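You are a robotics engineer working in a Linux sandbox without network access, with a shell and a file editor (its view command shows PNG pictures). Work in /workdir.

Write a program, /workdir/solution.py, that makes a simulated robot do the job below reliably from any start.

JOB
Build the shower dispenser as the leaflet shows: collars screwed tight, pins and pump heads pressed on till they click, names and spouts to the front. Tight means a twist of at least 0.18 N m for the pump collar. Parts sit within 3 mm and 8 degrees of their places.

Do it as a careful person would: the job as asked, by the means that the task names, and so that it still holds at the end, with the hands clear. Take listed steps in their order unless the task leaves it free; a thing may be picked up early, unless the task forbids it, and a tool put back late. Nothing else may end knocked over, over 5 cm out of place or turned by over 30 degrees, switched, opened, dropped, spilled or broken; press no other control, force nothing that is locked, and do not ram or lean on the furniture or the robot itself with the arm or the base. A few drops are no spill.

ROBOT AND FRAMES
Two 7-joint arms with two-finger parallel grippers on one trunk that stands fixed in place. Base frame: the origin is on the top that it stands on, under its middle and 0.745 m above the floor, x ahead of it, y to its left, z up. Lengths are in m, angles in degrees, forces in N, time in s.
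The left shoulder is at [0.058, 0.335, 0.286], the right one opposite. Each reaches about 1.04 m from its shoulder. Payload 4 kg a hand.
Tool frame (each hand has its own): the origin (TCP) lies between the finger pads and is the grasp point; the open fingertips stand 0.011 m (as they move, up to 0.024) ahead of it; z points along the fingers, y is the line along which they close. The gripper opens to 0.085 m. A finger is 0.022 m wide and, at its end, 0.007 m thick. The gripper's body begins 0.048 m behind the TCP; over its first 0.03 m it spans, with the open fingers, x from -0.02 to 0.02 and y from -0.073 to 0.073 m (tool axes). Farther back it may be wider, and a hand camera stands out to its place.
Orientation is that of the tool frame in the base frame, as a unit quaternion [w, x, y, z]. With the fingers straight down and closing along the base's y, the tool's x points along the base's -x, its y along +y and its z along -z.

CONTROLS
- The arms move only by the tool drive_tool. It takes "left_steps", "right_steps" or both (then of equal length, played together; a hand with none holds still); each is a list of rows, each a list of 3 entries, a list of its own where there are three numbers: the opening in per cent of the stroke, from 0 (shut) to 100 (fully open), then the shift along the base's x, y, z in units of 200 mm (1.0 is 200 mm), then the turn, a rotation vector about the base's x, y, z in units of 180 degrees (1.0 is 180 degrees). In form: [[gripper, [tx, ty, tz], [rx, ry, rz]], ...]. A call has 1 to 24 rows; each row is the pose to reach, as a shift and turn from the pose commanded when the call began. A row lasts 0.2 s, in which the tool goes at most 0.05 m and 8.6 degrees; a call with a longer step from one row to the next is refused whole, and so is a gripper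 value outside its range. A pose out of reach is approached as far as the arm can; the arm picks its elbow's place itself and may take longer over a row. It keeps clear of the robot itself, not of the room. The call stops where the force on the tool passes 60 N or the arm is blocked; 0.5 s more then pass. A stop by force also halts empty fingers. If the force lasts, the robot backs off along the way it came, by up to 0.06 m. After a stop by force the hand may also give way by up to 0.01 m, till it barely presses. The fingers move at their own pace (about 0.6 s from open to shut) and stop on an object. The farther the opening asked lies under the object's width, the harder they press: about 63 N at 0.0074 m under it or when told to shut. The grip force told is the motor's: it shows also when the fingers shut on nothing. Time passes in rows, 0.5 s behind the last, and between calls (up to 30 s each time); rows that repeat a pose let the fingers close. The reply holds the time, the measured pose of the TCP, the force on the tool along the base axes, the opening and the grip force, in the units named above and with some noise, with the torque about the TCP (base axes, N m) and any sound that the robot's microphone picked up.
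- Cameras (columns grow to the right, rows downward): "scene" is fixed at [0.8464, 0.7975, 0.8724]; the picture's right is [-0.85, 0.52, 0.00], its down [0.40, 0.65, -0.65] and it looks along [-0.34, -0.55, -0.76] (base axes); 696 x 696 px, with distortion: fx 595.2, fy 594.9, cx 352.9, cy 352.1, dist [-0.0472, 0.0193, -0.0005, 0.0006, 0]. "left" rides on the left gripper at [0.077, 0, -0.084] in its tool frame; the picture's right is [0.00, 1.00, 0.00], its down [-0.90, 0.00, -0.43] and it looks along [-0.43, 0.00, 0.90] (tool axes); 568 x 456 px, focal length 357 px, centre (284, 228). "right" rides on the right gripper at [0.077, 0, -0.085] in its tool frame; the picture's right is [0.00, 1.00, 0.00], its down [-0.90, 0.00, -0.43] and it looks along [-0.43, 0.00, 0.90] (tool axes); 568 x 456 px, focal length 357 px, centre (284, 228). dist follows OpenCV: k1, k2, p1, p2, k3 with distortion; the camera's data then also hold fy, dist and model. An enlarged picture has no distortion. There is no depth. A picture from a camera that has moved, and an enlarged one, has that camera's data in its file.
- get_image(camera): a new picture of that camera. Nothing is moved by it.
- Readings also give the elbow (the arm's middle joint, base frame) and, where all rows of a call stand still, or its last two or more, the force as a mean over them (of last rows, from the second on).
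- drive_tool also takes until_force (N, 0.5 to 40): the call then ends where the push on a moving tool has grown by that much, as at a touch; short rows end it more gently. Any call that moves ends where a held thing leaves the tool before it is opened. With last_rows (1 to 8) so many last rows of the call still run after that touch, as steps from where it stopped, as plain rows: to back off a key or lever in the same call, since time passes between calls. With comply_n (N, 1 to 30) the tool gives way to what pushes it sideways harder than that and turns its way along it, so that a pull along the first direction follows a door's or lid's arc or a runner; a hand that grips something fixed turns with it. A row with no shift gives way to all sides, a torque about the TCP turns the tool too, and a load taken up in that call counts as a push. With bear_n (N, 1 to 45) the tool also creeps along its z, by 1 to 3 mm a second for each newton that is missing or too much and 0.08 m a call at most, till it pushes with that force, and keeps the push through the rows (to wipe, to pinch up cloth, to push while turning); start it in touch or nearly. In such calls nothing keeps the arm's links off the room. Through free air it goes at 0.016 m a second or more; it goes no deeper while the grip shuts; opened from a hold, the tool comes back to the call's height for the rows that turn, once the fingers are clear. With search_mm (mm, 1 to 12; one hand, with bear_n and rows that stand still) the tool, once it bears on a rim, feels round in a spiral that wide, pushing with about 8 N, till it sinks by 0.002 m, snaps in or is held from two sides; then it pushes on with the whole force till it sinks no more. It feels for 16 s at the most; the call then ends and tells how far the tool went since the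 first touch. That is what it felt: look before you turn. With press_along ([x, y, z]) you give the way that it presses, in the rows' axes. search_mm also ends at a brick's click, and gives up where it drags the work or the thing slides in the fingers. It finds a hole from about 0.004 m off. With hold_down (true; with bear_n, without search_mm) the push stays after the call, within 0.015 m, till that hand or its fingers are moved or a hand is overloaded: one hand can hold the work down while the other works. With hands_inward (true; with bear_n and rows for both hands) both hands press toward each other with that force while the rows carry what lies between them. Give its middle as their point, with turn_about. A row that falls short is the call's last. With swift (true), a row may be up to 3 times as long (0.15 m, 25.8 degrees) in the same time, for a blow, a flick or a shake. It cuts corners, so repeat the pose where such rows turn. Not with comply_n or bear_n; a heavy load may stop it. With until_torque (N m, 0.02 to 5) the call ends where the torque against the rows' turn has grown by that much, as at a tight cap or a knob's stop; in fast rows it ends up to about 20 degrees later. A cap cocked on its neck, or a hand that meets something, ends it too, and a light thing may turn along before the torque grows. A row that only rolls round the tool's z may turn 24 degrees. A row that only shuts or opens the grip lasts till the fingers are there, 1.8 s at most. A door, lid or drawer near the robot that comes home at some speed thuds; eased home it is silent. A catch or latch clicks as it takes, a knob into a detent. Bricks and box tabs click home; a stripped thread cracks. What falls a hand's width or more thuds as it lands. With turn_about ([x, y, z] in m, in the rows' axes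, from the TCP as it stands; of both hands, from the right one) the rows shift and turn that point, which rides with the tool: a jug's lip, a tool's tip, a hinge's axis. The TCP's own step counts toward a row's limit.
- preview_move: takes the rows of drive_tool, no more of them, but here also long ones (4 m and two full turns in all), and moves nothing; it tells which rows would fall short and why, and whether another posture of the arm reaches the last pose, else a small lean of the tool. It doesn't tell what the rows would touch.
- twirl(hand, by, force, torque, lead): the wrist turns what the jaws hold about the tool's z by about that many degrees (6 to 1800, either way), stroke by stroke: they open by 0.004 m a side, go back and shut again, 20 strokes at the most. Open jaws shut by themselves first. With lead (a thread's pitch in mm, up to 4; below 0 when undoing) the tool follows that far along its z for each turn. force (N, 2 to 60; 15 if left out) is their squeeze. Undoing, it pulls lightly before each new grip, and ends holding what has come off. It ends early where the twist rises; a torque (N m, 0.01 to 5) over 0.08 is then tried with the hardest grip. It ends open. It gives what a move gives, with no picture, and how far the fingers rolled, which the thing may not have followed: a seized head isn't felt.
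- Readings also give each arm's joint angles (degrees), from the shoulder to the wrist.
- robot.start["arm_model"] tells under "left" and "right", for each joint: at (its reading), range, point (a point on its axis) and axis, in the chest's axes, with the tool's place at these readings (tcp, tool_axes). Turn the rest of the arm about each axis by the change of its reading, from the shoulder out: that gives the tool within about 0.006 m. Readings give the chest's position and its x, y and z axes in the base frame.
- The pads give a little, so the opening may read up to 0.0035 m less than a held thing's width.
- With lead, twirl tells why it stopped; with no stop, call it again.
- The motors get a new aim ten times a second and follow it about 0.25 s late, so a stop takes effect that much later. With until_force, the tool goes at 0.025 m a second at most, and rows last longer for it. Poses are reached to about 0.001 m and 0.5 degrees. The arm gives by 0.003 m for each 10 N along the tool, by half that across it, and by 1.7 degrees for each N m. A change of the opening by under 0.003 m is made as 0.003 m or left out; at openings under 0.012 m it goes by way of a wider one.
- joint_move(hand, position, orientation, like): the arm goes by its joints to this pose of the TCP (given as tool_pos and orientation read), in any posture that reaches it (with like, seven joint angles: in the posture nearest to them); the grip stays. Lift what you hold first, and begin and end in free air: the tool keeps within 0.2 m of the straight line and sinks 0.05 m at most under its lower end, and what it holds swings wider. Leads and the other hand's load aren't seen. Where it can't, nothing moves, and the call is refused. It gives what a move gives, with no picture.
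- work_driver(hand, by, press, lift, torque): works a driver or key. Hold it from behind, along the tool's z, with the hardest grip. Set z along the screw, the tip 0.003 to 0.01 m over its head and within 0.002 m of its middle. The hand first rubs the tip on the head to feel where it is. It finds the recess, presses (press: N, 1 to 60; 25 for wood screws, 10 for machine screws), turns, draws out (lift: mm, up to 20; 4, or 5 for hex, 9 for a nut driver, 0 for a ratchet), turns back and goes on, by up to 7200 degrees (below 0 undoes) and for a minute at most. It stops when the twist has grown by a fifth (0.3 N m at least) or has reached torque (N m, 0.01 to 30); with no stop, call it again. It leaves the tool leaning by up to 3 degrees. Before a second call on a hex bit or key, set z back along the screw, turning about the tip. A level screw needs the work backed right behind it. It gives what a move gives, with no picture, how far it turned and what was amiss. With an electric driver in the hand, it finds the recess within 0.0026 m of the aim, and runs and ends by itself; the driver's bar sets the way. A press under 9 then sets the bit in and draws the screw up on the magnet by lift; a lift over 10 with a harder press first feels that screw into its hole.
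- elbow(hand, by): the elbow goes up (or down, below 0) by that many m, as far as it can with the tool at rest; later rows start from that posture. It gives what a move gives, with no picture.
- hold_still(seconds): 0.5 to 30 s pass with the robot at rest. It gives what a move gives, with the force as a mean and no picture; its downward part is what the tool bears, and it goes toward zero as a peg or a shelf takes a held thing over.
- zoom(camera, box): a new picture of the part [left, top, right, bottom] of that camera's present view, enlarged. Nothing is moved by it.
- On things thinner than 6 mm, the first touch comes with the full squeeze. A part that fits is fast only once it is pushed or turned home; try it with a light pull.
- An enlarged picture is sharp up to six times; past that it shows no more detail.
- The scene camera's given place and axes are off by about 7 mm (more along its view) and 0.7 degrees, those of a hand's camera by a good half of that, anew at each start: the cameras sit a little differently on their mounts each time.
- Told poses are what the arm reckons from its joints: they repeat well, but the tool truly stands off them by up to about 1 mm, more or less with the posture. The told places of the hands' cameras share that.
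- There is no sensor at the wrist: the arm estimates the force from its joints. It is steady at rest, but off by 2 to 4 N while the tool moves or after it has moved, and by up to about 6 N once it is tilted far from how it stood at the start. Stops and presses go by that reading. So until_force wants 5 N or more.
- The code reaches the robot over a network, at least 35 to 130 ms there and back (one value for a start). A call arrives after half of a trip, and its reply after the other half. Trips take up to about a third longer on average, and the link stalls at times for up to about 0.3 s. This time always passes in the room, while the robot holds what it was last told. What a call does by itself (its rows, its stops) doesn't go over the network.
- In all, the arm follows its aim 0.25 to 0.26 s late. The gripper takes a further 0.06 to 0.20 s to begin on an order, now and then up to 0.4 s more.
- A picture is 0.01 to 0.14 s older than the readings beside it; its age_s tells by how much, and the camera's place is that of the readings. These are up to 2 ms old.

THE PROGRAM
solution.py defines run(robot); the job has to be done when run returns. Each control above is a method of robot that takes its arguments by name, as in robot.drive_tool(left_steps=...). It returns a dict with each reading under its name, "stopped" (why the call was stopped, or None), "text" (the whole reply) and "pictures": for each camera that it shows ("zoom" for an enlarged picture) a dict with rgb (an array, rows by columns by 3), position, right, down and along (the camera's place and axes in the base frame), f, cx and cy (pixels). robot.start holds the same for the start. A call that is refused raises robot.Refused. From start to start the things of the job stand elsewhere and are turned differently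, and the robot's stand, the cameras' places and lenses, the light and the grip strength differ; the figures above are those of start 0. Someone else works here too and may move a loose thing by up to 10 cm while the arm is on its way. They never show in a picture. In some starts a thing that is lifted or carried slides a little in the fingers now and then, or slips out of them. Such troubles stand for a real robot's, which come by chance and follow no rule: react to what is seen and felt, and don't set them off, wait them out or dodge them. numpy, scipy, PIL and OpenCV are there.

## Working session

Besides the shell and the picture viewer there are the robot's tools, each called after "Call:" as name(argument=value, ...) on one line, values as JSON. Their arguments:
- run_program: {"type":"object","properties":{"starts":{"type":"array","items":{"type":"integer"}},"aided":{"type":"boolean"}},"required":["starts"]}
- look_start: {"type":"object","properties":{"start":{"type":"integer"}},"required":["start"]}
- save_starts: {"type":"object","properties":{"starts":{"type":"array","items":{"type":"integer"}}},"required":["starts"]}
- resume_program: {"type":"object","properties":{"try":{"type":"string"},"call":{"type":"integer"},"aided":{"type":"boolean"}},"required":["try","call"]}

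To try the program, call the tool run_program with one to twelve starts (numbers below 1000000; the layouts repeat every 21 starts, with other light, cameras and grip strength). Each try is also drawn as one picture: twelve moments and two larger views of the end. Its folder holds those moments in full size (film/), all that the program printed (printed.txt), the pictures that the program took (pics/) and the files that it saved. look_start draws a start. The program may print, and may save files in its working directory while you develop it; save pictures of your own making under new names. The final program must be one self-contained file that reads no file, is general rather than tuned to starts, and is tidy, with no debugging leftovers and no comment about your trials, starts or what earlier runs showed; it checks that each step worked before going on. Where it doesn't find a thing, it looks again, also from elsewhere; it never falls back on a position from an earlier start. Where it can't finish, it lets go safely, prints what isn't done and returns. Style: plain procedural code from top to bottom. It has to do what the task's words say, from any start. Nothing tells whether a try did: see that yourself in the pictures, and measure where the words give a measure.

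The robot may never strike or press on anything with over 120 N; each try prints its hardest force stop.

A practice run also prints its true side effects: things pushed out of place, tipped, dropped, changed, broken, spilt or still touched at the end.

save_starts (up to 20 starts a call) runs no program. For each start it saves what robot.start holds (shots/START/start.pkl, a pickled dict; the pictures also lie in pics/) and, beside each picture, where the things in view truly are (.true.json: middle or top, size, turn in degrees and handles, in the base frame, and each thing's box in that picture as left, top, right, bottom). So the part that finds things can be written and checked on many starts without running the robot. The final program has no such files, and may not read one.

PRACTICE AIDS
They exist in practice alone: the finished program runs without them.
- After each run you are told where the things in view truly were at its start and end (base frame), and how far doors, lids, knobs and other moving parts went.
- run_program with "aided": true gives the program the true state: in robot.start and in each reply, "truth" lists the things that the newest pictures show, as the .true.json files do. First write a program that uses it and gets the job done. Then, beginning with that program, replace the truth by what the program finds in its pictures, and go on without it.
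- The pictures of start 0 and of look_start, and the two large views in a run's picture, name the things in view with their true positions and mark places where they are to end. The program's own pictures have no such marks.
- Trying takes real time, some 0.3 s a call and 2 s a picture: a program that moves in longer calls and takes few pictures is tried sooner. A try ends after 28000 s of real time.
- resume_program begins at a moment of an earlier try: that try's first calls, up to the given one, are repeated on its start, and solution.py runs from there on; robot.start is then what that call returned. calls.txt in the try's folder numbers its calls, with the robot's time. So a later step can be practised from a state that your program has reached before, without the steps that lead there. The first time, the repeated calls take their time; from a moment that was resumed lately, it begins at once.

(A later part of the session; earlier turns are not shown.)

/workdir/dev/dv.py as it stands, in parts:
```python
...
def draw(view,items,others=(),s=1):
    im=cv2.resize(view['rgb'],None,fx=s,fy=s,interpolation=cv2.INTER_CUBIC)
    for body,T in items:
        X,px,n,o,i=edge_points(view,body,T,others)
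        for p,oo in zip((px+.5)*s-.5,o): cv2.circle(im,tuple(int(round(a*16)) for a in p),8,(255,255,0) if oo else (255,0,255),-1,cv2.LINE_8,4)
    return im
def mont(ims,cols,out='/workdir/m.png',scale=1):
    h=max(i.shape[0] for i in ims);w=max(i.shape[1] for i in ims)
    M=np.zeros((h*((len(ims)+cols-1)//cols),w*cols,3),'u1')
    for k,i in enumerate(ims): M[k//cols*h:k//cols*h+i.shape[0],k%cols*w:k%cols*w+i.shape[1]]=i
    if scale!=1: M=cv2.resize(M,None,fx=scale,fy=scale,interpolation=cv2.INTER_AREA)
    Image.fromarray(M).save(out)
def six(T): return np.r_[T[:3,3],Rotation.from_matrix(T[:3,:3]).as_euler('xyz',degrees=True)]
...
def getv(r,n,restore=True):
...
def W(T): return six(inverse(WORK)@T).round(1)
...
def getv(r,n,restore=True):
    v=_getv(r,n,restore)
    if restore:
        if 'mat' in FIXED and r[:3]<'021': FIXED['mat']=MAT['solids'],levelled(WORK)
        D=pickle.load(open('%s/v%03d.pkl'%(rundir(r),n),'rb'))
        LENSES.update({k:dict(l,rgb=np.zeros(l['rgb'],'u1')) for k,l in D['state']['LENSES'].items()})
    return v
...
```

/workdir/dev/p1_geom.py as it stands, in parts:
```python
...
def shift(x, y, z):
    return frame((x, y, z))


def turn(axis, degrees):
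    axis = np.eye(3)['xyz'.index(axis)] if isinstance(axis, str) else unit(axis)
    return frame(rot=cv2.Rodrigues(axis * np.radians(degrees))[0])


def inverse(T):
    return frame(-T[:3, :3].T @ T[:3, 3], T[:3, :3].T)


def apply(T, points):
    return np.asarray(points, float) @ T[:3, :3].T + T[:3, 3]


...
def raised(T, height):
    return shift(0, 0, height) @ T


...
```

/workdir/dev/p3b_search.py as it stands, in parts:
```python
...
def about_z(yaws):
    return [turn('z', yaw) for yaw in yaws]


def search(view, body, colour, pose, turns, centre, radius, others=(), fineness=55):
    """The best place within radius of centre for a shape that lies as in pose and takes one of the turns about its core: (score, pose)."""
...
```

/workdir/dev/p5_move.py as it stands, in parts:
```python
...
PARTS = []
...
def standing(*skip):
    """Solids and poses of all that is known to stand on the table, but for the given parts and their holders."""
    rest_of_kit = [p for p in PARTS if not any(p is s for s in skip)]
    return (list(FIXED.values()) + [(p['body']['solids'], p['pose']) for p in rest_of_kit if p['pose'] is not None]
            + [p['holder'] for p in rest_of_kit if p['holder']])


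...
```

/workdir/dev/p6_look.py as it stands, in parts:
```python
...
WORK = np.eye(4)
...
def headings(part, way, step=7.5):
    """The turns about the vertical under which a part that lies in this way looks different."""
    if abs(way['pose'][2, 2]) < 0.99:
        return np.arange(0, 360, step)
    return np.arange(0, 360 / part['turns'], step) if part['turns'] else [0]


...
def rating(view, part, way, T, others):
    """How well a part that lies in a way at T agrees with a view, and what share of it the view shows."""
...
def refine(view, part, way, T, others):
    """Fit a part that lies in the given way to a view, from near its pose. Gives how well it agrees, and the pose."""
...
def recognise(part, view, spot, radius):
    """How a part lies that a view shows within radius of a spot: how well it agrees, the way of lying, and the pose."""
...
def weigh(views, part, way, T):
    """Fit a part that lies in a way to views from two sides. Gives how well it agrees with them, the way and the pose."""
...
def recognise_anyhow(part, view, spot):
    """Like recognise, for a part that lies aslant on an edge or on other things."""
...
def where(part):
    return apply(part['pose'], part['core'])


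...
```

```bash
cd /workdir && cat dev/p7_plan.py dev/p2_parts.py
```

```text
# ---------------------------------------------------------------- planning

HOVER = 70.0
LET_GO = 4.5
PAD_SPOTS = ((0, 99, 0), (0, 2.5, 1.5), (0, 1.6, 2.2), (7, 4, 1.2), (-7, 4, 1.2), (9.5, 1.3, 3), (-9.5, 1.3, 3))
PARKED_ARM = [rod(55, 0, 720)]
GRASPS = {}
PLANNED = {}


def grasps(part):
    """All the ways to hold a part: the tool's poses and the fingertips' corners in the part's frame, the widths and the costs."""
    if part['kind'] not in GRASPS:
        rows = []
        for (point, line, across, depth), flip, tilt, (aside, deepest, extra) in itertools.product(part['grips'], (0, 180), range(-180, 180, 15), PAD_SPOTS):
            G = shift(*point) @ line @ turn('z', flip) @ DOWN @ turn('y', tilt) @ shift(aside, 0, min(depth, deepest) - fingertip(across))
            tips = apply(G, lattice((-11, 11), (-across / 2, across / 2), [fingertip(across)]))
            out_of_view = 1.2 * (apply(inverse(G), corners(part['body']))[:, 0].max() > 80)
            rows.append((G, tips, across, extra + out_of_view + np.linalg.norm(point - part['core']) / 25 + across / 30))
        GRASPS[part['kind']] = [np.array(column) for column in zip(*rows)]
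    return GRASPS[part['kind']]


def once(function, T, *arguments):
    """Work a thing out for a tool pose only once while a plan is made."""
    key = (function, (T[:3].round(2) + 0.0).tobytes()) + tuple(a for a in arguments if isinstance(a, (str, float)))
    if key not in PLANNED:
        PLANNED[key] = function(T, *arguments)
    return PLANNED[key]


def hand_room(T, across, opening, world):
    """The least room for a hand that comes to T along its fingers and closes there from opening to across."""
    there = np.vstack([hand_cloud(opening), hand_cloud(across + 2)[::2]])
    least = clearance(placed(there, [T]), world, 5.0)
    if least < 0:
        return least
    return min(least, clearance(placed(hand_cloud(opening)[::2], [T @ shift(0, 0, -back) for back in (12, 35, HOVER)]), world, 5.0))


def way_in(T, across, world):
    """How wide to open for a grasp, and what the lack of room costs; None where there is no room."""
    options = []
    for spare in (16, 10, 6):
        least = hand_room(T, across, across + spare, world)
        if least > 0.35:
            options.append((1.5 / (0.5 + least) + 8 / spare, across + spare))
        if least > 0.9 or least < -6:
            break
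    return min(options, default=None)


def release_height(T, across, drop, world):
    """How far over the pose T the hand has room to let go; None where that is more than drop."""
    height = 0.0
    while height <= drop:
        least = hand_room(raised(T, height), across, across + LET_GO, world)
        if least > 0.45:
            return height
        height += max(0.8 - least, 0.7)
    return None


def arm_cost(T, hand, world):
    """What the easiest posture costs in which the arm reaches T and keeps clear."""
    other = [(PARKED_ARM, shift(*ARMS[HANDS[hand == 'left']]['shoulder'][:2], 0))]
    for q, cost in itertools.islice(zip(*postures(hand, T)), 8):
        if clearance(arm_cloud(hand, q), world + other, 1.0) > 0:
            return cost + 0.3 * np.abs(q - joints(hand)).max() / 90
    return np.inf


def lift_height(part):
    """How far a part has to rise to be clear of its holder, of the dispenser and of its neighbours."""
    cloud, world = part_cloud(part), surroundings(part)
    return next((up for up in range(25, 130, 10) if clearance(placed(cloud, [raised(part['pose'], up)]), world) > 8), 25)


def goals_at(part, T, way=None):
    """The poses that leave a part the same as at T; way is how it lies there, None in its place."""
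    limits = dict(entry=10, drop=2.0, lean=77) if way else {key: part[key] for key in ('entry', 'drop', 'lean')}
    return [dict(limits, pose=T @ turn('z', yaw), way=way) for yaw in np.arange(0, 360, 360 / (part['turns'] or 12))]


def landing(part, hand, G, across, goal, world):
    """What it costs to put a part that is held by G at a goal, and how high over it to let go."""
    T = goal['pose'] @ G
    height = once(release_height, T, float(across), float(goal['drop']), world)
    if height is None or part['clicks'] and not goal['way'] and apply(G, [0, 0, fingertip(across)])[0] > 25:
        return np.inf, None
    return height / 8 + max(once(arm_cost, raised(T, up), hand, world) for up in (0, goal['entry'] + 35)), height


def mishaps(part, hand, hold):
    """What a grasp costs for being like those that the hand has tried in vain."""
    gaps = [gap(hold, T) for h, T in part['failed'] if h == hand]
    return sum(8 * max(1 - far / 80 - turned / 60, 0) for far, turned in gaps)


def best_leg(part, T, lift, goals, world, bound=np.inf):
    """The cheapest way, under the bound, to take a part that lies at T to one of the goals; None if there is none."""
    if not goals:
        return None
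    G, tips, across, price = grasps(part)
    upward = T[2, :3] @ G[:, :3, :3]
    usable = np.flatnonzero((upward[:, 2] < -0.22) & (np.abs(upward[:, 1]) < 0.6)
                            & (apply(T, tips)[..., 2].min(1) > support(apply(T, part['core'])) + 0.3))
    ends = np.array([goal['pose'][2, :3] for goal in goals]) @ G[usable, :3, :3]
    leans = [np.degrees(np.arccos(np.clip(-z, -1, 1))) for z in (upward[usable, 2:], ends[..., 2])]
    plain = price[usable, None] + sum(lean / 20 + (lean / 45) ** 2 for lean in leans)
    plain[(leans[1] > goals[0]['lean']) | (np.abs(ends[..., 1]) > 0.15)] = np.inf
    best, with_part = None, world + [(part['body']['solids'], T)]
    for row, column in zip(*np.unravel_index(np.argsort(plain, axis=None), plain.shape)):
        i, goal = usable[row], goals[column]
        if plain[row, column] + 0.8 >= bound:
            break
        hold = T @ G[i]
        opening = once(way_in, hold, float(across[i]), with_part)
        for hand in HANDS * (opening is not None):
            cost = plain[row, column] + opening[0] + (hand != STATE['busy']) + mishaps(part, hand, hold)
            if cost < bound:
                cost += max(once(arm_cost, pose, hand, world) for pose in (hold, hold @ shift(0, 0, -HOVER), raised(hold, lift)))
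            if cost < bound:
                more, height = landing(part, hand, G[i], across[i], goal, world)
                if cost + more < bound:
                    bound = cost + more
                    best = dict(cost=bound, hand=hand, G=G[i], across=across[i], opening=opening[1], goal=goal, height=height)
    return best


def free_spots(world, count=2):
    """Places on the mat that have the most room round them."""
    spots = apply(FIXED['mat'][1], lattice(range(-20, 170, 25), range(-330, 331, 30), [0]))
    things = [thing for thing in world if thing is not FIXED['mat'] and thing is not TABLE]
    worth = np.array([clearance(np.column_stack([p + [[0, 0, 5], [0, 0, 40]], [0, 0]]), things, 95.0) for p in spots])
    worth -= 0.04 * np.linalg.norm(spots - WORK[:3, 3], axis=1)
    chosen = []
    for _ in range(count):
        chosen.append(spots[worth.argmax()])
        worth[np.linalg.norm(spots - chosen[-1], axis=1) < 130] = -1e3
    return chosen


def stopovers(part, world):
    """Poses on the mat in which a part could be put down on its way, each with its way of lying."""
    cloud, things = part_cloud(part), [thing for thing in world if thing is not FIXED['mat'] and thing is not TABLE]
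    for spot, way, flip in itertools.product(free_spots(world), part['rests'], (0, 180)):
        pose = way['pose'] @ turn('z', flip)
        if placed(cloud, [pose])[:, 2].min() < 1 and (not flip or part['kind'] == 'plate' and pose[2, 2] < 0.9):
            core = apply(pose, part['core'])
            for yaw in headings(part, way)[::4]:
                T = shift(*spot) @ turn('z', yaw + heading(WORK[:, 0])) @ shift(-core[0], -core[1], 0) @ pose
                points = placed(cloud, [T])
                if clearance(points, things) > 6 and all(support(p) for p in points[::40, :3]):
                    yield T, way


def due(part):
    """Whether a part is the next in the leaflet's order."""
    return part is next(p for p in PARTS if not p['done'])


def by_stopover(part, lift, stops, goals, world, bound):
    """The first leg of the cheapest way, under the bound, that leads over one of the stops to one of the goals; None if there is none."""
    best = None
    for T, way in stops:
        leg = best_leg(part, part['pose'], lift, goals_at(part, T, way), world, bound - 3)
        onward = leg and best_leg(part, T, 25, goals, world, min(bound - leg['cost'], 30))
        if onward:
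            best, bound = leg, leg['cost'] + onward['cost'] - 1.2
    return best


def plan(part, earlier=None):
    """The next leg of a part's way: straight to its place, or else to a stopover from which it can go on.

    A part whose turn has not come goes to a stopover. The stopover of an earlier plan is kept while it serves.
    """
    PLANNED.clear()
    world, goals, lift = surroundings(part), goals_at(part, WORK @ part['place']), lift_height(part)
    if earlier and earlier['goal']['way']:
        best = best_leg(part, part['pose'], lift, goals_at(part, earlier['goal']['pose'], earlier['goal']['way']), world, earlier['cost'] + 3)
        if best:
            return best
    best = best_leg(part, part['pose'], lift, goals, world) if due(part) else None
    if best and best['cost'] < 16:
        return best
    stops = list(stopovers(part, world))
    if not best and not best_leg(part, part['pose'], lift, [goal for T, way in stops for goal in goals_at(part, T, way)], world):
        return None
    for _ in range(3):
        best = by_stopover(part, lift, stops, goals, world, best['cost'] - 8 if best else np.inf) or best
        if best:
            break
        goals = [goal for T, way in stops if best_leg(part, T, 25, goals, world, 17) for goal in goals_at(part, T, way)]
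    return best
# ---------------------------------------------------------------- the kit
# The work frame lies on the mat under the middle pocket: x points to the dispenser's front, y along its bar.

MAT_TOP = 12.0
POCKETS = {'green': -62.0, 'orange': 0.0, 'blue': 62.0}
SIDES = (-1, 1)
DOWN = turn('y', 180)

MAT = shape([box(-80, 210, -391, 391, -MAT_TOP, 0)], 12)
MAT_RIM = shape(MAT['solids'], 3)
TABLE_FRONT = 255.0
BASE = shape(
    [box(-28.8, 85.7, -111.8, 111.8, 0, 5.6), box(34.9, 86, -95, 95, 5.6, 11), box(37.6, 83.5, -91.2, 91.2, 5.6, 11, cut=True),
     box(23, 27, -111.8, 111.8, 5.6, 33.8), box(-28.8, -23, -111.8, 111.8, 5.6, 51.7)]
    + [s for k in SIDES for s in (box(-23, 23, k * 85, k * 111.8, 5.6, 69.5), rod(9.8, 69.5, 88.8, 0, k * 100), box(-23, 23, k * 23, k * 39, 5.6, 33.6),
                                  rod(4.4, 87.6, 88.8, 0, k * 100, cut=True), rod(3.4, 86, 87.6, 0, k * 100, cut=True))]
    + [s for k in SIDES for y in POCKETS.values() for s in (box(27, 35.8, y + k * 22.8, y + k * 25.9, 5.6, 25.8),
                                                            box(33.2, 35.8, y + k * 19.8, y + k * 22.8, 5.6, 25.8))])
STOPS = [box(x, x + 26, k * 96, k * 121, 0, 8) for x in (-38, 69) for k in SIDES] + [box(-28.8, 85.7, -111.8, 111.8, -12, 5.6)]
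LEAFLET = shape([box(-5, 0, -210, 210, 0, 297)]
                + [box(-1, 0, y + 1, y + 100, z + 1, z + 86, cut=True) for y in (-202, -101, 0, 101) for z in (8, 95, 182)], 8)
LEANING = turn('y', -30)
TRUNK = [rod(55, 0, 100), box(-130, 45, -35, 35, 50, 105), rod(28, 100, 1200, -20)]


def rest(pose, holder=(), by_holder=False):
    """A way for a part to lie: its pose over the surface, the wooden holder under it in the part's frame, and whether that is the plainer to see."""
    return dict(pose=pose, holder=list(holder), by_holder=by_holder)


def kind(solids, core, turns, rests, grips, step, keep=None, **facts):
    """core is a point in the part's bulk; turns tells how many turns about z leave it the same, 0 for a round part.

    A grip is a point between the pads, a turn that takes y to the closing line, the width, and how far the fingertips reach past the point.
    Among the facts: entry is how far over its place the part begins to be guided, drop how far over it it may be let go,
    and lean how far the tool may lean as it puts the part in; a part that clicks or is screwed stops at rests_at till then.
    detail is its shape with edges that are too many or too alike to fit it by.
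    """
    body = dict(shape(solids, step, keep), core=np.array(core, float))
    for way in rests:
        way['body'] = both = shape(solids + [s for s in way['holder'] if s['edges']], step, keep)
        depth = np.max([depth_in(s, both['P'] + both['radius'][:, None] * both['n1']) for s in solids], 0)
        both.update(dict(own=depth < -3) if way['by_holder'] else dict(own=depth > -0.05, core=body['core']))
    return dict({'squeeze': 8, 'rests_at': 0, 'clicks': False, 'detail': body, **facts}, body=body, core=body['core'], size=float(np.linalg.norm(body['hi'] - body['lo'])),
                turns=turns, rests=rests, anyhow=dict(rest(None), body=body), grips=grips)


def lying(height, tilt=90, axis='y'):
    return rest(shift(0, 0, height) @ turn(axis, tilt))


UPRIGHT = np.eye(4)
ALONG_X, ALONG_Y, ALONG_Z = turn('z', 90), np.eye(4), turn('x', 90)
ALL_ROUND = [turn('z', yaw) for yaw in range(0, 180, 30)]
LABEL_ROWS = [19, 21, 23]
PIN_TUBE = [rod(6.5, -23, 0)]
GRID = [box(-18, 18, -86, 86, 15, 21)] + [box(k * 15, k * 18, -86, 86, 0, 15) for k in SIDES]
SLOTS = [box(-15, 15, y - 2.8, y + 2.8, 15, 21, cut=True) for y in np.linspace(-79.3, 79.3, 18)]
KINDS = dict(
    trough=kind([box(-22, 22, -90, 90, 0, 3)]
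                + [s for k in SIDES for s in (box(k * 19, k * 22, -90, 90, 3, 16), box(-19, 19, k * 87, k * 90, 3, 16))],
                (0, 0, 8), 2, [rest(UPRIGHT), lying(16, 180), lying(22), lying(90, 90, 'x')],
                [((k * 20.5, y, 12), ALONG_X, 3, 4) for y in (12, -12, 35, -35, 60, -60) for k in SIDES]
                + [((x, y, 8), line, across, 4) for x, line, across in ((0, ALONG_X, 44), (14, ALONG_Z, 16), (-14, ALONG_Z, 16)) for y in (0, 72, -72)],
                3, entry=6, drop=3, lean=16),
    grid=kind(GRID + [SLOTS[k] for k in (0, 1, 6, 11, 16, 17)], (0, 0, 15), 2, [rest(UPRIGHT), lying(21, 180), lying(18), lying(86, 90, 'x')],
              [((0, y, 16), ALONG_X, 36, 4) for y in (0, 20, -20, 42, -42, 62, -62)]
              + [((0, y, 8), ALONG_X, 36, 4) for y in (0, 70, -70)]
              + [((k * 11, y, 10.5), ALONG_Z, 21, 4) for k in SIDES for y in (0, 70, -70)], 3, entry=13, drop=9, lean=16, detail=shape(GRID + SLOTS, 3)),
    plate=kind([box(-2.5, 2.5, -22, 22, 0, 30, 0.8)], (0, 0, 18), 1,
               [rest(UPRIGHT, [box(i * 2.9, i * 8, k * 11, k * 19, 0, 9, edges=False) for i in SIDES for k in SIDES]), lying(2.5), lying(22, 90, 'x')],
               [((0, y, z), ALONG_X, 5, 4) for y, z in ((0, 25), (0, 5), (17, 15), (-17, 15))] + [((0, 0, z), ALONG_Y, 44, 4) for z in (24, 15, 6)]
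               + [((0, y, 15), ALONG_Z, 30, 4) for y in (0, 14, -14)], 1.2, entry=22, drop=8, lean=76),
    bottle=kind([box(-22, 22, -22, 22, 0, 82, 2.5), rod(11, 82, 103.2), rod(7.5, 102, 103.2, cut=True)], (0, 0, 45), 4, [rest(UPRIGHT), lying(22)],
                [((0, 0, z), line, 44, 12) for z in (68, 52, 16) for line in (ALONG_X, ALONG_Y)],
                2, lambda P: (np.hypot(P[:, 0], P[:, 1]) > 14) | (P[:, 2] > 88), entry=64, drop=3, lean=46, squeeze=5),
    bar=kind([box(-17.9, 17.9, -111.9, 111.9, 0, 5.9)] + [rod(13.4, 4.9, 5.9, 0, y, cut=True) for y in POCKETS.values()]
             + [rod(4.5, 4.9, 5.9, 0, k * 100, cut=True) for k in SIDES], (0, 0, 3), 2,
             [rest(shift(0, 0, 10), [box(-20, 20, k * 79, k * 87, -10, 0, edges=False) for k in SIDES]), rest(UPRIGHT)],
             [((0, y, 3), ALONG_X, 36, 3.5) for y in (0, 31, -31, 85, -85)] + [((k * 12, 0, 3), ALONG_Z, 6, 4) for k in SIDES], 2.5, entry=22, drop=4, lean=16),
    pin=kind([rod(7.5, 0, 11), rod(6, 11, 12.5), rod(3, -20, 0, fillet=1)], (0, 0, 6), 0,
             [rest(shift(0, 0, 23), PIN_TUBE), lying(7.5), lying(12.5, 180)],
             [((0, 0, z), line, across, 4.5) for z, across in ((6, 15), (8, 15), (-12, 6)) for line in ALL_ROUND] + [((0, 0, -3.7), ALONG_Z, 32.5, 4.5)],
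             1, entry=21, drop=10, lean=61, rests_at=7, clicks=True),
    pump=kind([rod(10.5, 0, 1.3), rod(6, 1.3, 20, fillet=0.8), rod(3.5, 20, 31, fillet=1), rod(7, -29, 0), rod(5, -35, -29, edges=False), rod(2.5, -96, -29)],
              (0, 0, 10), 0, [rest(shift(0, 0, 98), [rod(11.1, -98, 0)], True), lying(10.5, 85.2)],
              [((0, 0, z), line, across, 8) for z, across in ((12, 12), (-15, 14)) for line in ALL_ROUND] + [((0, 0, z), ALONG_Y, 5, 4) for z in (-52, -82)],
              1.5, lambda P: np.abs(P[:, 2] + 33.5) > 5, entry=96, drop=12, lean=61),
    collar=kind([rod(14.5, 0, 19), rod(13.3, 19, 20), rod(6.4, 17, 20, cut=True), rod(11.8, 0, 17, cut=True)], (0, 0, 12), 0,
                [rest(UPRIGHT), lying(20, 180), lying(14.5)], [((0, 0, 11), line, 29, 7) for line in ALL_ROUND] + [((0, 0, 10), ALONG_Z, 20, 7)],
                1.2, entry=46, drop=10, lean=61, rests_at=7),
    head=kind([rod(12, 0, 10), rod(13, 10, 18.3, fillet=2.5), box(0, 50, -3.4, 3.4, 12.3, 16.8, 1), rod(2.2, 8.3, 12.3, 46.5, edges=False), rod(5, 0, 1.3, cut=True)],
              (0, 0, 11), 1, [rest(UPRIGHT), lying(18.3, 180), lying(13, 90, 'x'), lying(13, -90, 'x')],
              [((0, 0, 11), turn('z', yaw), 26, 7) for yaw in (0, 30, -30)]
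              + [((0, 0, 9.2), ALONG_Z, 18.3, 7), ((18.5, 0, 14.5), ALONG_X, 63, 5), ((31, 0, 14.5), ALONG_Y, 6.8, 4), ((31, 0, 14.5), ALONG_Z, 4.5, 4)],
              1.2, entry=11, drop=8, lean=61, rests_at=7, clicks=True),
    tube=kind([rod(6.5, 0, 23), rod(3.6, 21, 23, cut=True)], (0, 0, 12), 0, [rest(UPRIGHT)], [], 1))


def new_part(name, kind_name, colour, place=None, onto=None):
    return dict(KINDS[kind_name], name=name, kind=kind_name, colour=colour, place=place, onto=onto,
                pose=None, rest=None, holder=None, grip=None, lost_near=None, fast=False, done=False, failed=[], mistaken=[])


def kit():
    """The parts in the leaflet's order, each with its place in the work frame and the part that it goes onto."""
    trough = new_part('drip trough', 'trough', 'white', shift(60.4, 0, 6))
    parts = [trough, new_part('drip grid', 'grid', 'black', shift(60.4, 0, 9), trough)]
    parts += [new_part(c + ' name plate', 'plate', c, shift(30.05, y, 12)) for c, y in POCKETS.items()]
    row = [new_part(c + ' bottle', 'bottle', c, shift(0, y, 6)) for c, y in POCKETS.items()]
    parts += row + [new_part('locking bar', 'bar', 'black', shift(0, 0, 89))]
    parts += [new_part(name + ' pin', 'pin', 'red', shift(0, y, 95)) for name, y in (('first', -100), ('second', 100))]
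    for name, colour, z in (('pump', 'white', 111.3), ('collar', 'chrome', 95), ('head', 'black', 132)):
        layer = [new_part('%s of the %s bottle' % (name, c), name, colour, shift(0, POCKETS[c], z), onto) for c, onto in zip(POCKETS, row)]
        parts, row = parts + layer, layer if name == 'pump' else row
    return parts


# ---------------------------------------------------------------- the gripper

MOUNT = frame((76.75, 0, -85), Rotation.from_euler('zyx', [90, -25.5, 0], degrees=True).as_matrix())
STROKE = 85.0


def fingertip(opening):
    """How far the fingertips stand ahead of the tool point."""
    return float(np.sqrt(57.15 ** 2 - (opening / 2 - 6) ** 2) - 33.1)


def fingers(opening):
    g, tip = opening / 2, fingertip(opening)
    return [s for k in SIDES for s in (
        box(-11, 11, k * g, k * (g + 6.7), tip - 37.5, tip), box(-7.5, 7.5, k * (g + 6.7), k * (g + 12.7), tip - 38, tip - 7),
        box(-19.5, 19.5, k * g, k * (g + 14), tip - 58, tip - 38), box(-14, 14, k * (g + 14), k * (g + 31), tip - 60, tip - 40),
        box(-19.5, 19.5, 0, k * max(g + 31, 62), -100, max(tip - 58, -48)))]


HAND = [rod(39, -170, -98), box(-55, -30, -14, 14, -122, -83), box(35, 99, -14, 14, -122, -83), box(35, 79, -47, 47, -168, -139)]


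def pads(opening):
    """The finger pads without their rounded corners and their hidden backs."""
    g, tip = opening / 2 + 0.05, fingertip(opening)
    return shape([box(-11, 11, k * g, k * (g + 6.6), tip - 37.5, tip) for k in SIDES], 1.0,
                 lambda P: ~((P[:, 2] > tip - 4) & (np.abs(P[:, 0]) > 7)) & ~((np.abs(P[:, 1]) > g + 2) & (P[:, 0] < 10) & (P[:, 2] < tip - 1)))
```

```bash
cd /workdir && sed -n 70,100p dev/dv.py && cat > /tmp/t.py <<'EOF'
exec(open('/workdir/dev/dv.py').read())
b=getv('023_start22',99); a=getv('023_start22',98)
part=PARTS[0];views=[a,b];core=where(part)
print(six(inverse(WORK)@part['pose']))
asl=weigh(views,part,*recognise_anyhow(part,a,core)[1:]);print(asl[0],six(inverse(WORK)@asl[2]))
t=time.time()
r=weigh(views,part,*recognise(part,a,apply(asl[2],part['core']),12)[1:]);print(r[0],six(inverse(WORK)@r[2]),time.time()-t)
EOF
python /tmp/t.py
```

```text
        PARTS.extend(new_part('tube','tube','wood') for _ in s['parts'][len(PARTS):])
        for p,q in zip(PARTS,s['parts']): p.update({k:x for k,x in q.items() if k not in('place',)},rest=None if q['rest'] is None else p['rests'][min(q['rest'][0],len(p['rests'])-1)] if q['rest'] else p['anyhow'])
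    return v
def nlast(r): return len(glob.glob(rundir(r)+'/v*.pkl'))
def W(T): return six(inverse(WORK)@T).round(1)
def P(name): return [p for p in PARTS if p['name'].startswith(name)][0]
def log(*a): print(*a)
def _s(T): return W(T) if isinstance(T,np.ndarray) else ('way%d'%([i for k in KINDS.values() for i,w in enumerate(k['rests']) if w is T]+[-1])[0] if T else None)
_getv=getv
def getv(r,n,restore=True):
    v=_getv(r,n,restore)
    if restore:
        if 'mat' in FIXED and r[:3]<'021': FIXED['mat']=MAT['solids'],levelled(WORK)
        D=pickle.load(open('%s/v%03d.pkl'%(rundir(r),n),'rb'))
        LENSES.update({k:dict(l,rgb=np.zeros(l['rgb'],'u1')) for k,l in D['state']['LENSES'].items()})
    return v
def due(part): return True
import ast
def setcall(r,n):
    b=re.search(r'\n%d \w+ \{.*?(?=\n\d+ [a-z_]+ \{)'%n,open(rundir(r)+'/texts.txt').read(),re.S)[0]
    STATE['reply']=dict(STATE['reply'],**{k:ast.literal_eval(x) for k,x in re.findall(r'\n((?:left|right)_[a-z_ ]+): (.*)',b)})
STATE.update(bumps=0,give_up=1e9)
[  31.41 -260.86   -0.06   -0.2     0.14   -0.07]
0.92817795996941 [  36.45 -289.75   -0.13    0.08    0.38    0.02]
0.8076762496548984 [  38.17 -289.87   15.92  179.98    0.01 -178.37] 0.7982838153839111
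```

```bash
cd /workdir && cat dev/p3_fit.py dev/p3b_search.py && cat > /tmp/t.py <<'EOF'
exec(open('/workdir/dev/dv.py').read())
b=getv('023_start22',99); a=getv('023_start22',98)
part=PARTS[0];views=[a,b];core=where(part)
up=WORK@shift(36.45,-289.75,0); dn=WORK@shift(36.5,-289.8,16)@turn('y',180)
ims=[]
for T,way in ((up,part['rests'][0]),(dn,part['rests'][1])):
    r=weigh(views,part,way,T);print(r[0],W(r[2]),[rating(v,part,way,r[2],standing(part)) for v in views])
    ims+=[draw(v,[(part['body'],r[2])],standing(part)) for v in views]
    for v in views:
        print('  refine',refine(v,part,way,T,standing(part))[0])
        s,U=search(v,way['body'],'white',raised(way['pose'],12),about_z(headings(part,way,2.5)),apply(T,part['core']),12,standing(part),120);print('  search',s,W(U), refine(v,part,way,U,standing(part))[0])
mont(ims,2)
EOF
python /tmp/t.py
```

```text
# ---------------------------------------------------------------- fitting shapes to pictures

EYES = {}


def as_view(picture, name):
    u, _, vt = np.linalg.svd(np.column_stack([picture['right'], picture['down'], picture['along']]))
    rgb = np.asarray(picture['rgb'])
    return dict(name=name, told=frame(np.array(picture['position']) * 1000, u @ vt), f=picture['f'],
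                centre=np.array([picture['cx'], picture['cy']]) - 0.5, rgb=rgb,
                soft=cv2.GaussianBlur(np.sqrt(rgb.astype(np.float32) + 12) * 20, (0, 0), 0.8), blockers=[], like={}, mat=np.zeros((0, 2)), cast=0)


def camera(view):
    return view['told'] @ EYES.get(view['name'], np.eye(4))


def project(view, points):
    c = apply(inverse(camera(view)), points)
    return c[..., :2] / np.maximum(c[..., 2:], 1e-3) * view['f'] + view['centre']


def on_level(view, pixels, z):
    """Where the rays through these pixels meet the level z."""
    C = camera(view)
    flat = (np.asarray(pixels, float) - view['centre']) / view['f']
    rays = np.concatenate([flat, np.ones_like(flat[..., :1])], -1) @ C[:3, :3].T
    return C[:3, 3] + rays * (z - C[2, 3]) / np.minimum(rays[..., 2:], -1e-3)


def in_picture(view, pixels, border=2):
    h, w = view['rgb'].shape[:2]
    return (pixels[..., 0] > border) & (pixels[..., 0] < w - 1 - border) & (pixels[..., 1] > border) & (pixels[..., 1] < h - 1 - border)


def sample(image, pixels):
    flat = pixels.reshape(-1, 2).astype(np.float32)
    flat = np.vstack([flat, np.zeros((-len(flat) % 1000, 2), np.float32)]).reshape(-1, 1000, 2)
    values = cv2.remap(image, flat, None, cv2.INTER_LINEAR, borderMode=cv2.BORDER_REPLICATE)
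    return values.reshape((-1,) + image.shape[2:])[:pixels[..., 0].size].reshape(pixels.shape[:-1] + image.shape[2:])


def covered(view, points, others=(), margin=0.25):
    """Which points the fingers or the other shapes hide in this view."""
    eye, out = camera(view)[:3, 3], np.zeros(len(points), bool)
    for solids, T in list(view['blockers']) + list(others):
        back = inverse(T)
        origin, local = apply(back, eye), apply(back, points)
        near = hidden([bounds(solids)], origin, local, min(margin, 0))
        if near.any():
            out[near] |= hidden(solids, origin, local[near], margin)
    return out


def seen_edges(body, eye, every=1):
    """The edge samples that a shape turns to the eye: points, tangents, outward ways and outline flags, in its own frame."""
    P, tangent, n1, n2, radius, side = (body[k][::every] for k in ('P', 'T', 'n1', 'n2', 'radius', 'side'))
    toward = unit(eye - P)
    across = unit(np.cross(tangent, toward))
    face1, face2 = (n1 * toward).sum(1) > 0, (n2 * toward).sum(1) > 0
    outline = (face1 != face2) | (side != 0)
    across *= np.where(side != 0, side, np.sign((across * (n1 + n2)).sum(1)) + 0.0)[:, None]
    ok = (outline | (face1 & face2 & (radius < 0.9))) & (np.abs((tangent * toward).sum(1)) < 0.97)
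    points = P + radius[:, None] * np.where(outline[:, None], across, unit(n1 + n2))
    ok[ok] = ~hidden(body['solids'], eye, points[ok])
    return points[ok], tangent[ok], across[ok], (outline & body['own'][::every])[ok], np.flatnonzero(ok)


def edge_points(view, body, T, others=()):
    """The visible edge samples of a shape at pose T: points, pixels, outward picture normals and outline flags."""
    local, tangent, across, outline, index = seen_edges(body, apply(inverse(T), camera(view)[:3, 3]))
    X = apply(T, local)
    pixels = project(view, X)
    ok = in_picture(view, pixels, 3)
    ok[ok] = ~covered(view, X[ok], others)
    X, pixels = X[ok], pixels[ok]
    along = project(view, X + 0.1 * tangent[ok] @ T[:3, :3].T) - pixels
    normal = unit(np.column_stack([-along[:, 1], along[:, 0]]))
    outward = ((project(view, X + 0.1 * across[ok] @ T[:3, :3].T) - pixels) * normal).sum(1)
    return X, pixels, normal * np.where(outward < 0, -1, 1)[:, None], outline[ok], index[ok]


def find_edges(view, pixels, normal, reach):
    """Offset along each normal of the likeliest edge within reach pixels, and its strength."""
    steps = np.arange(-int(reach) - 3, int(reach) + 4)
    along = np.column_stack([-normal[:, 1], normal[:, 0]])
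    line = pixels[:, None] + steps[:, None] * normal[:, None]
    profile = sum(sample(view['soft'], line + k * along[:, None]) for k in (-1.5, 0, 1.5)) / 3
    slope = np.linalg.norm(profile[:, 2:] - profile[:, :-2], axis=2) / 2
    left, middle, right = slope[:, :-2], slope[:, 1:-1], slope[:, 2:]
    offset = steps[2:-2] + 0.5 * (left - right) / np.minimum(left - 2 * middle + right, -1e-6)
    worth = np.where((middle > left) & (middle >= right), middle ** 0.7 * np.exp(-np.minimum((offset / reach) ** 2, 20)), 0)
    best, rows = worth.argmax(1), np.arange(len(pixels))
    found = worth[rows, best] > 0
    return np.where(found, offset[rows, best], 0), np.where(found, middle[rows, best], 0)


def edge_rows(view, body, T, reach, others=()):
    """For each visible edge sample: its point, the way that it would move, how far (mm), and a weight."""
    X, pixels, normal, _, index = edge_points(view, body, T, others)
    if len(X) == 0:
        return X, X, np.zeros(0), np.zeros(0), index
    C = camera(view)
    local = apply(inverse(C), X)
    scale = view['f'] / local[:, 2]
    reach = max(reach * np.median(scale), 1.2)
    offset, strength = find_edges(view, pixels, normal, reach)
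    way = np.column_stack([normal, -(normal * local[:, :2]).sum(1) / local[:, 2]]) @ C[:3, :3].T
    weight = np.clip((strength - 1.5) / 6, 0, 1) / (1 + (offset / (0.4 * reach)) ** 2) ** 2
    return X, way, offset / scale, weight, index


def fit(pairs, T, spread=(5, 5, 5, 5, 5, 5), reaches=(3, 2, 1.2, 0.7, 0.4, 0.3), others=(), axes=None, prior=None):
    """Move shapes together till their edges lie on the edges in the views that they are paired with.

    spread tells how far it may be from prior along and about the given axes (mm, degrees).
    Gives the pose, the share of its visible edges that were found, and their number.
    """
    prior = T if prior is None else prior
    basis = np.kron(np.eye(2), np.eye(3) if axes is None else axes[:3, :3])
    sigma = np.maximum(np.r_[spread[:3], np.radians(spread[3:])], 1e-6)
    share, count = 0.0, 0
    for reach in reaches:
        X, way, error, weight, _ = (np.concatenate(c) for c in zip(*[edge_rows(v, body, T, reach, others) for v, body in pairs]))
        count = len(X)
        if count < 8:
            return T, 0.0, count
        J = np.column_stack([way, np.cross(X - T[:3, 3], way)]) @ basis
        off = np.r_[T[:3, 3] - prior[:3, 3], rotvec(T[:3, :3] @ prior[:3, :3].T)] @ basis
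        w = weight / (0.35 + 0.5 * reach) ** 2
        step = np.linalg.solve(J.T @ (J * w[:, None]) + np.diag(sigma ** -2), J.T @ (w * error) - off / sigma ** 2)
        T = nudge(T, basis @ step)
        share = float(np.mean(np.minimum(weight * 2.5, 1)))
    return T, share, count


def fair_shares(normal):
    """Weights under which the few edge samples that run one way count nearly as much as the many that run another."""
    return 1 / (((normal @ normal.T) ** 8).sum(1) + 0.1 * len(normal))


def scan(view, body, T, shifts, slack, others=()):
    """How well a shape's edges lie within slack mm of the view's edges, for each of many shifts from T."""
    X, _, normal, _, _ = edge_points(view, body, T, others)
    if len(X) < 10:
        return np.zeros(len(shifts))
    X, normal = X[::len(X) // 200 + 1], normal[::len(X) // 200 + 1]
    reach = round(max(slack * view['f'] / np.median(np.linalg.norm(X - camera(view)[:3, 3], axis=1)), 1))
    if reach not in view['like']:
        view['like'][reach] = cv2.GaussianBlur(view['soft'], (0, 0), reach / 2)
    image, at = view['like'][reach], project(view, X + shifts[:, None])
    across, along = (np.linalg.norm(sample(image, at + reach * way) - sample(image, at - reach * way), axis=2)
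                     for way in (normal, normal[:, ::-1] * [-1, 1]))
    lift = np.maximum(across - along - 2, 0)
    return np.average(lift / (lift + 12), 1, fair_shares(normal))


def align(view, body, T, step, yaws=(0,), others=()):
    """The best of the poses that lie up to six steps aside from T and are turned by one of yaws."""
    core, shifts = apply(T, body['core']), step * lattice(range(-6, 7), range(-6, 7), [0])
    turned = [shift(*core) @ turn('z', yaw) @ shift(*-core) @ T for yaw in yaws]
    scores = np.array([scan(view, body, U, shifts, step, others) for U in turned])
    row, column = np.unravel_index(scores.argmax(), scores.shape)
    return shift(*shifts[column]) @ turned[row]
# ---------------------------------------------------------------- searching pictures

def ramp(value, low, high):
    return np.clip((value - low) / (high - low), 0, 1)


def likeness(view, colour):
    """For each pixel, how much it looks like the colour, from 0 to 1."""
    if colour not in view['like']:
        R, G, B = (np.log(cv2.GaussianBlur(view['rgb'].astype(np.float32), (0, 0), 0.7) + 6) - np.float32(view['cast'])).transpose(2, 0, 1)
        light, tint = (R + G + B) / 3, cv2.GaussianBlur(G - (R + B) / 2, (0, 0), 1)
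        plain = 1 - ramp(np.maximum(np.abs(R - B - 0.1), 2 * np.abs(tint)), 0.35, 0.55)
        mat_light, mat_tint = np.median(light), 0.09
        if len(view['mat']) > 60:
            lights, tints = sample(light, view['mat']), sample(tint, view['mat'])
            mat_tint = np.clip(np.percentile(tints, 60), 0.03, 0.15)
            mat_light = np.percentile(lights[np.argsort(np.abs(tints - mat_tint))[:len(tints) // 3]], 65)
        grey = plain * ramp(mat_tint - tint, 0.03, 0.065)
        view['like'][colour] = dict(
            green=lambda: ramp(np.minimum(G - R, G - B), 0.14, 0.32),
            blue=lambda: ramp(np.minimum(B - R - 0.1, B - G + 0.05), 0.1, 0.3),
            orange=lambda: ramp(np.minimum(R - G, G - B), 0.18, 0.3),
            wood=lambda: ramp(np.minimum(R - G, (G - B) / 2), 0.08, 0.15),
            red=lambda: ramp(np.minimum(R + B - 2 * G, R - G - 0.1), 0.15, 0.4),
            black=lambda: np.maximum(plain * ramp(mat_light - light, 0.35, 0.7), grey * ramp(mat_light - light, -0.25, -0.05)),
            white=lambda: np.maximum(ramp(mat_tint - tint, 0.03, 0.065) * ramp(light - mat_light, -0.2, 0.05), ramp(light - mat_light, 0.25, 0.45)),
            mat=lambda: plain * ramp(cv2.GaussianBlur(tint, (0, 0), 2) - np.median(tint), 0.02, 0.05),
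            chrome=lambda: np.maximum(ramp(mat_tint - tint, 0.03, 0.065), ramp(light - mat_light, 0.25, 0.45)), paper=lambda: plain)[colour]().astype(np.float32)
    return view['like'][colour]


OUTLINED = ('green', 'blue', 'orange', 'wood', 'red', 'black', 'mat')


def silhouette(view, colour):
    """A view in which the outlines of things of the colour stand out over all other edges."""
    if colour in OUTLINED and 'outlined ' + colour not in view['like']:
        view['like']['outlined ' + colour] = np.dstack([0.15 * view['soft'], 80 * likeness(view, colour)])
    return dict(view, soft=view['like'].get('outlined ' + colour, view['soft']))


def evidence(view, colour, pixels):
    """Maps over a grid of pixels: for 16 outward ways of an outline, then for 8 ways of an inner edge."""
    spacing = np.linalg.norm(np.diff(pixels[len(pixels) // 2], axis=0), axis=1)[len(pixels) // 2]
    h, w = view['rgb'].shape[:2]
    lo = np.clip(pixels.reshape(-1, 2).min(0).astype(int) - 8, 0, [w - 2, h - 2])
    hi = np.clip(pixels.reshape(-1, 2).max(0).astype(int) + 8, lo + 2, [w, h])
    crop = np.dstack([view['soft'][lo[1]:hi[1], lo[0]:hi[0]], likeness(view, colour)[lo[1]:hi[1], lo[0]:hi[0]]])
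    flat = sample(cv2.GaussianBlur(crop, (0, 0), float(np.clip(0.4 * spacing, 0.1, 8))), pixels - lo)
    gx, gy = (cv2.Sobel(flat, cv2.CV_32F, 1 - k, k, scale=1 / 8) for k in (0, 1))
    xx, xy, yy = ((a[..., :3] * b[..., :3]).sum(2) for a, b in ((gx, gx), (gx, gy), (gy, gy)))
    maps = np.zeros((24,) + xx.shape, np.float32)
    for k in range(8):
        c, s = float(np.cos(k * np.pi / 8)), float(np.sin(k * np.pi / 8))
        power = np.maximum(c * c * xx + 2 * c * s * xy + s * s * yy, 0)
        edge = ramp(np.sqrt(power) - 1.3 * np.sqrt(np.maximum(xx + yy - power, 0)), 1, 9)
        maps[16 + k] = maps[k] = maps[8 + k] = edge
        if colour in OUTLINED:
            fall = -3.5 * (c * gx[..., 3] + s * gy[..., 3])
            maps[k], maps[8 + k] = (0.5 * edge + 0.5 * np.clip(sign * fall, 0, 1) for sign in (1, -1))
    maps = np.array([0.6 * cv2.blur(cv2.dilate(m, np.ones((3, 3))), (3, 3)) + 0.4 * m for m in maps])
    maps[:, ~in_picture(view, pixels)] = 0.15
    return maps


def about_z(yaws):
    return [turn('z', yaw) for yaw in yaws]


def search(view, body, colour, pose, turns, centre, radius, others=(), fineness=55):
    """The best place within radius of centre for a shape that lies as in pose and takes one of the turns about its core: (score, pose)."""
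    eye, middle = camera(view)[:3, 3], apply(pose, body['core'])
    size = float(np.linalg.norm(body['hi'] - body['lo']))
    step = max(size / fineness, 1.0, radius / 40)
    n = int((radius * 1.2 + 1.3 * np.linalg.norm(body['P'] - body['core'], axis=1).max()) / step) + 3
    x, y = np.meshgrid(centre[0] + step * np.arange(-n, n + 1), centre[1] + step * np.arange(-n, n + 1))
    places = np.stack([x, y, np.full(x.shape, middle[2])], -1)
    pixels = project(view, places)
    aside, spread = np.maximum(np.abs(x - centre[0]), np.abs(y - centre[1])), max(int(0.08 * size / step), 4)
    like = (sample(likeness(view, colour), pixels) > 0.6) & in_picture(view, pixels) & (aside <= radius + spread * step)
    if like.any():
        like[like] = ~covered(view, places[like] + [0, 0, 3], others, -2)
    free = (cv2.dilate(like.astype(np.uint8), np.ones((2 * spread + 1,) * 2)) > 0) & (aside <= radius)
    for solids, T in others if free.any() else ():
        local = apply(inverse(T), places[free])
        if depth_in(bounds(solids), local).max(initial=0) > 0:
            free[free] = ~filled(solids, local)
    if not free.any():
        return 0.0, None
    maps = evidence(view, colour, pixels)
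    offsets = ((places[free, :2] - centre[:2]) / step).astype(np.float32)
    best = 0.0, None
    for turned in turns:
        T = shift(centre[0], centre[1], middle[2]) @ turned @ shift(*-middle) @ pose
        local, tangent, across, outline, _ = seen_edges(body, apply(inverse(T), eye), len(body['P']) // 260 + 1)
        X = apply(T, np.stack([local, local + 0.1 * tangent, local + 0.1 * across]))
        stretch = (eye[2] - middle[2]) / np.maximum(eye[2] - X[..., 2:], 1)
        at, ahead, beside = eye[:2] + stretch * (X[..., :2] - eye[:2])
        normal = (ahead - at)[:, ::-1] * [-1, 1]
        normal *= np.sign(((beside - at) * normal).sum(1))[:, None]
        way = np.round(np.arctan2(normal[:, 1], normal[:, 0]) * 8 / np.pi).astype(np.int32) % 16
        cells = ((at - centre[:2]) / step + n + 0.5).astype(np.float32)[:, :, None] + stretch[0].astype(np.float32)[:, :, None] * offsets.T
        cells = np.clip(cells, 0, 2 * n).astype(np.int32)
        index = (np.where(outline, way, 16 + way % 8)[:, None] * (2 * n + 1) + cells[:, 1]) * (2 * n + 1) + cells[:, 0]
        weight = np.where(outline, 1.0, 0.6).astype(np.float32)
        score = weight @ maps.take(index) / max(weight.sum(), 1)
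        if score.max() > best[0]:
            best = float(score.max()), shift(*offsets[score.argmax()] * step, 0) @ T
    return best


def share_shown(view, body, T, others):
    """What share of the edges that a shape turns to a camera is in its picture and not hidden."""
    return len(edge_points(view, body, T, others)[0]) / max(len(seen_edges(body, apply(inverse(T), camera(view)[:3, 3]))[0]), 1)


def agreement(view, body, colour, T, others=()):
    """How well a shape at T agrees with a view, from 0 to 1."""
    X, pixels, normal, outline, _ = edge_points(view, body, T, others)
    if len(X) < 10:
        return 0.0
    scale = view['f'] / np.median(np.linalg.norm(X - camera(view)[:3, 3], axis=1))
    along = normal[:, ::-1] * [-1, 1]

    def slope(at, way):
        return np.linalg.norm(sum(sample(view['soft'], at + way + k * along) - sample(view['soft'], at - way + k * along) for k in (-1, 1)), axis=1) / 4

    slack = max(0.4 * scale, 0.7)
    spots = [pixels + k * slack * normal for k in (-1, -0.5, 0, 0.5, 1)]
    edge = ramp(np.max([slope(at, normal) - 1.3 * slope(at, along) for at in spots], 0), 1, 5)
    score = np.average(edge, weights=np.where(outline, 1, 0.5) * fair_shares(normal))
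    if colour in OUTLINED and outline.mean() > 0.2:
        inside, outside = (sample(likeness(view, colour), pixels[outline] + k * max(1.2 * scale, 1.8) * normal[outline]).mean() for k in SIDES)
        score *= ramp(inside, 0.05, 0.45) * (1 - 0.4 * ramp(outside - inside, -0.2, 0))
    return float(score)
0.988169702447869 [  36.5 -289.8   -0.     0.     0.     0. ] [(0.9966904671117128, 0.7272727272727273), (0.9796545105535897, 0.7277486910994765)]
  refine 0.9967052334929685
  search 0.8127695918083191 [  47.3 -286.7    0.     0.     0.     7.3] 0.6795756209124749
  refine 0.9801213559193828
  search 0.8347463011741638 [  34.9 -283.5    0.     0.     0.    -0.2] 0.8842416403210198
0.9556696427942248 [  36.5 -289.8   16.   180.     0.  -180. ] [(0.9982676843605518, 0.7469879518072289), (0.9727636972860012, 0.7291666666666666)]
  refine 0.9977085655439571
  search 0.813685417175293 [  44.3 -285.2   16.  -180.     0.  -172.7] 0.7874193423004894
  refine 0.9737615080723159
  search 0.8182274699211121 [  31.9 -289.8   16.   180.     0.    -2.7] 0.687345845248015
```

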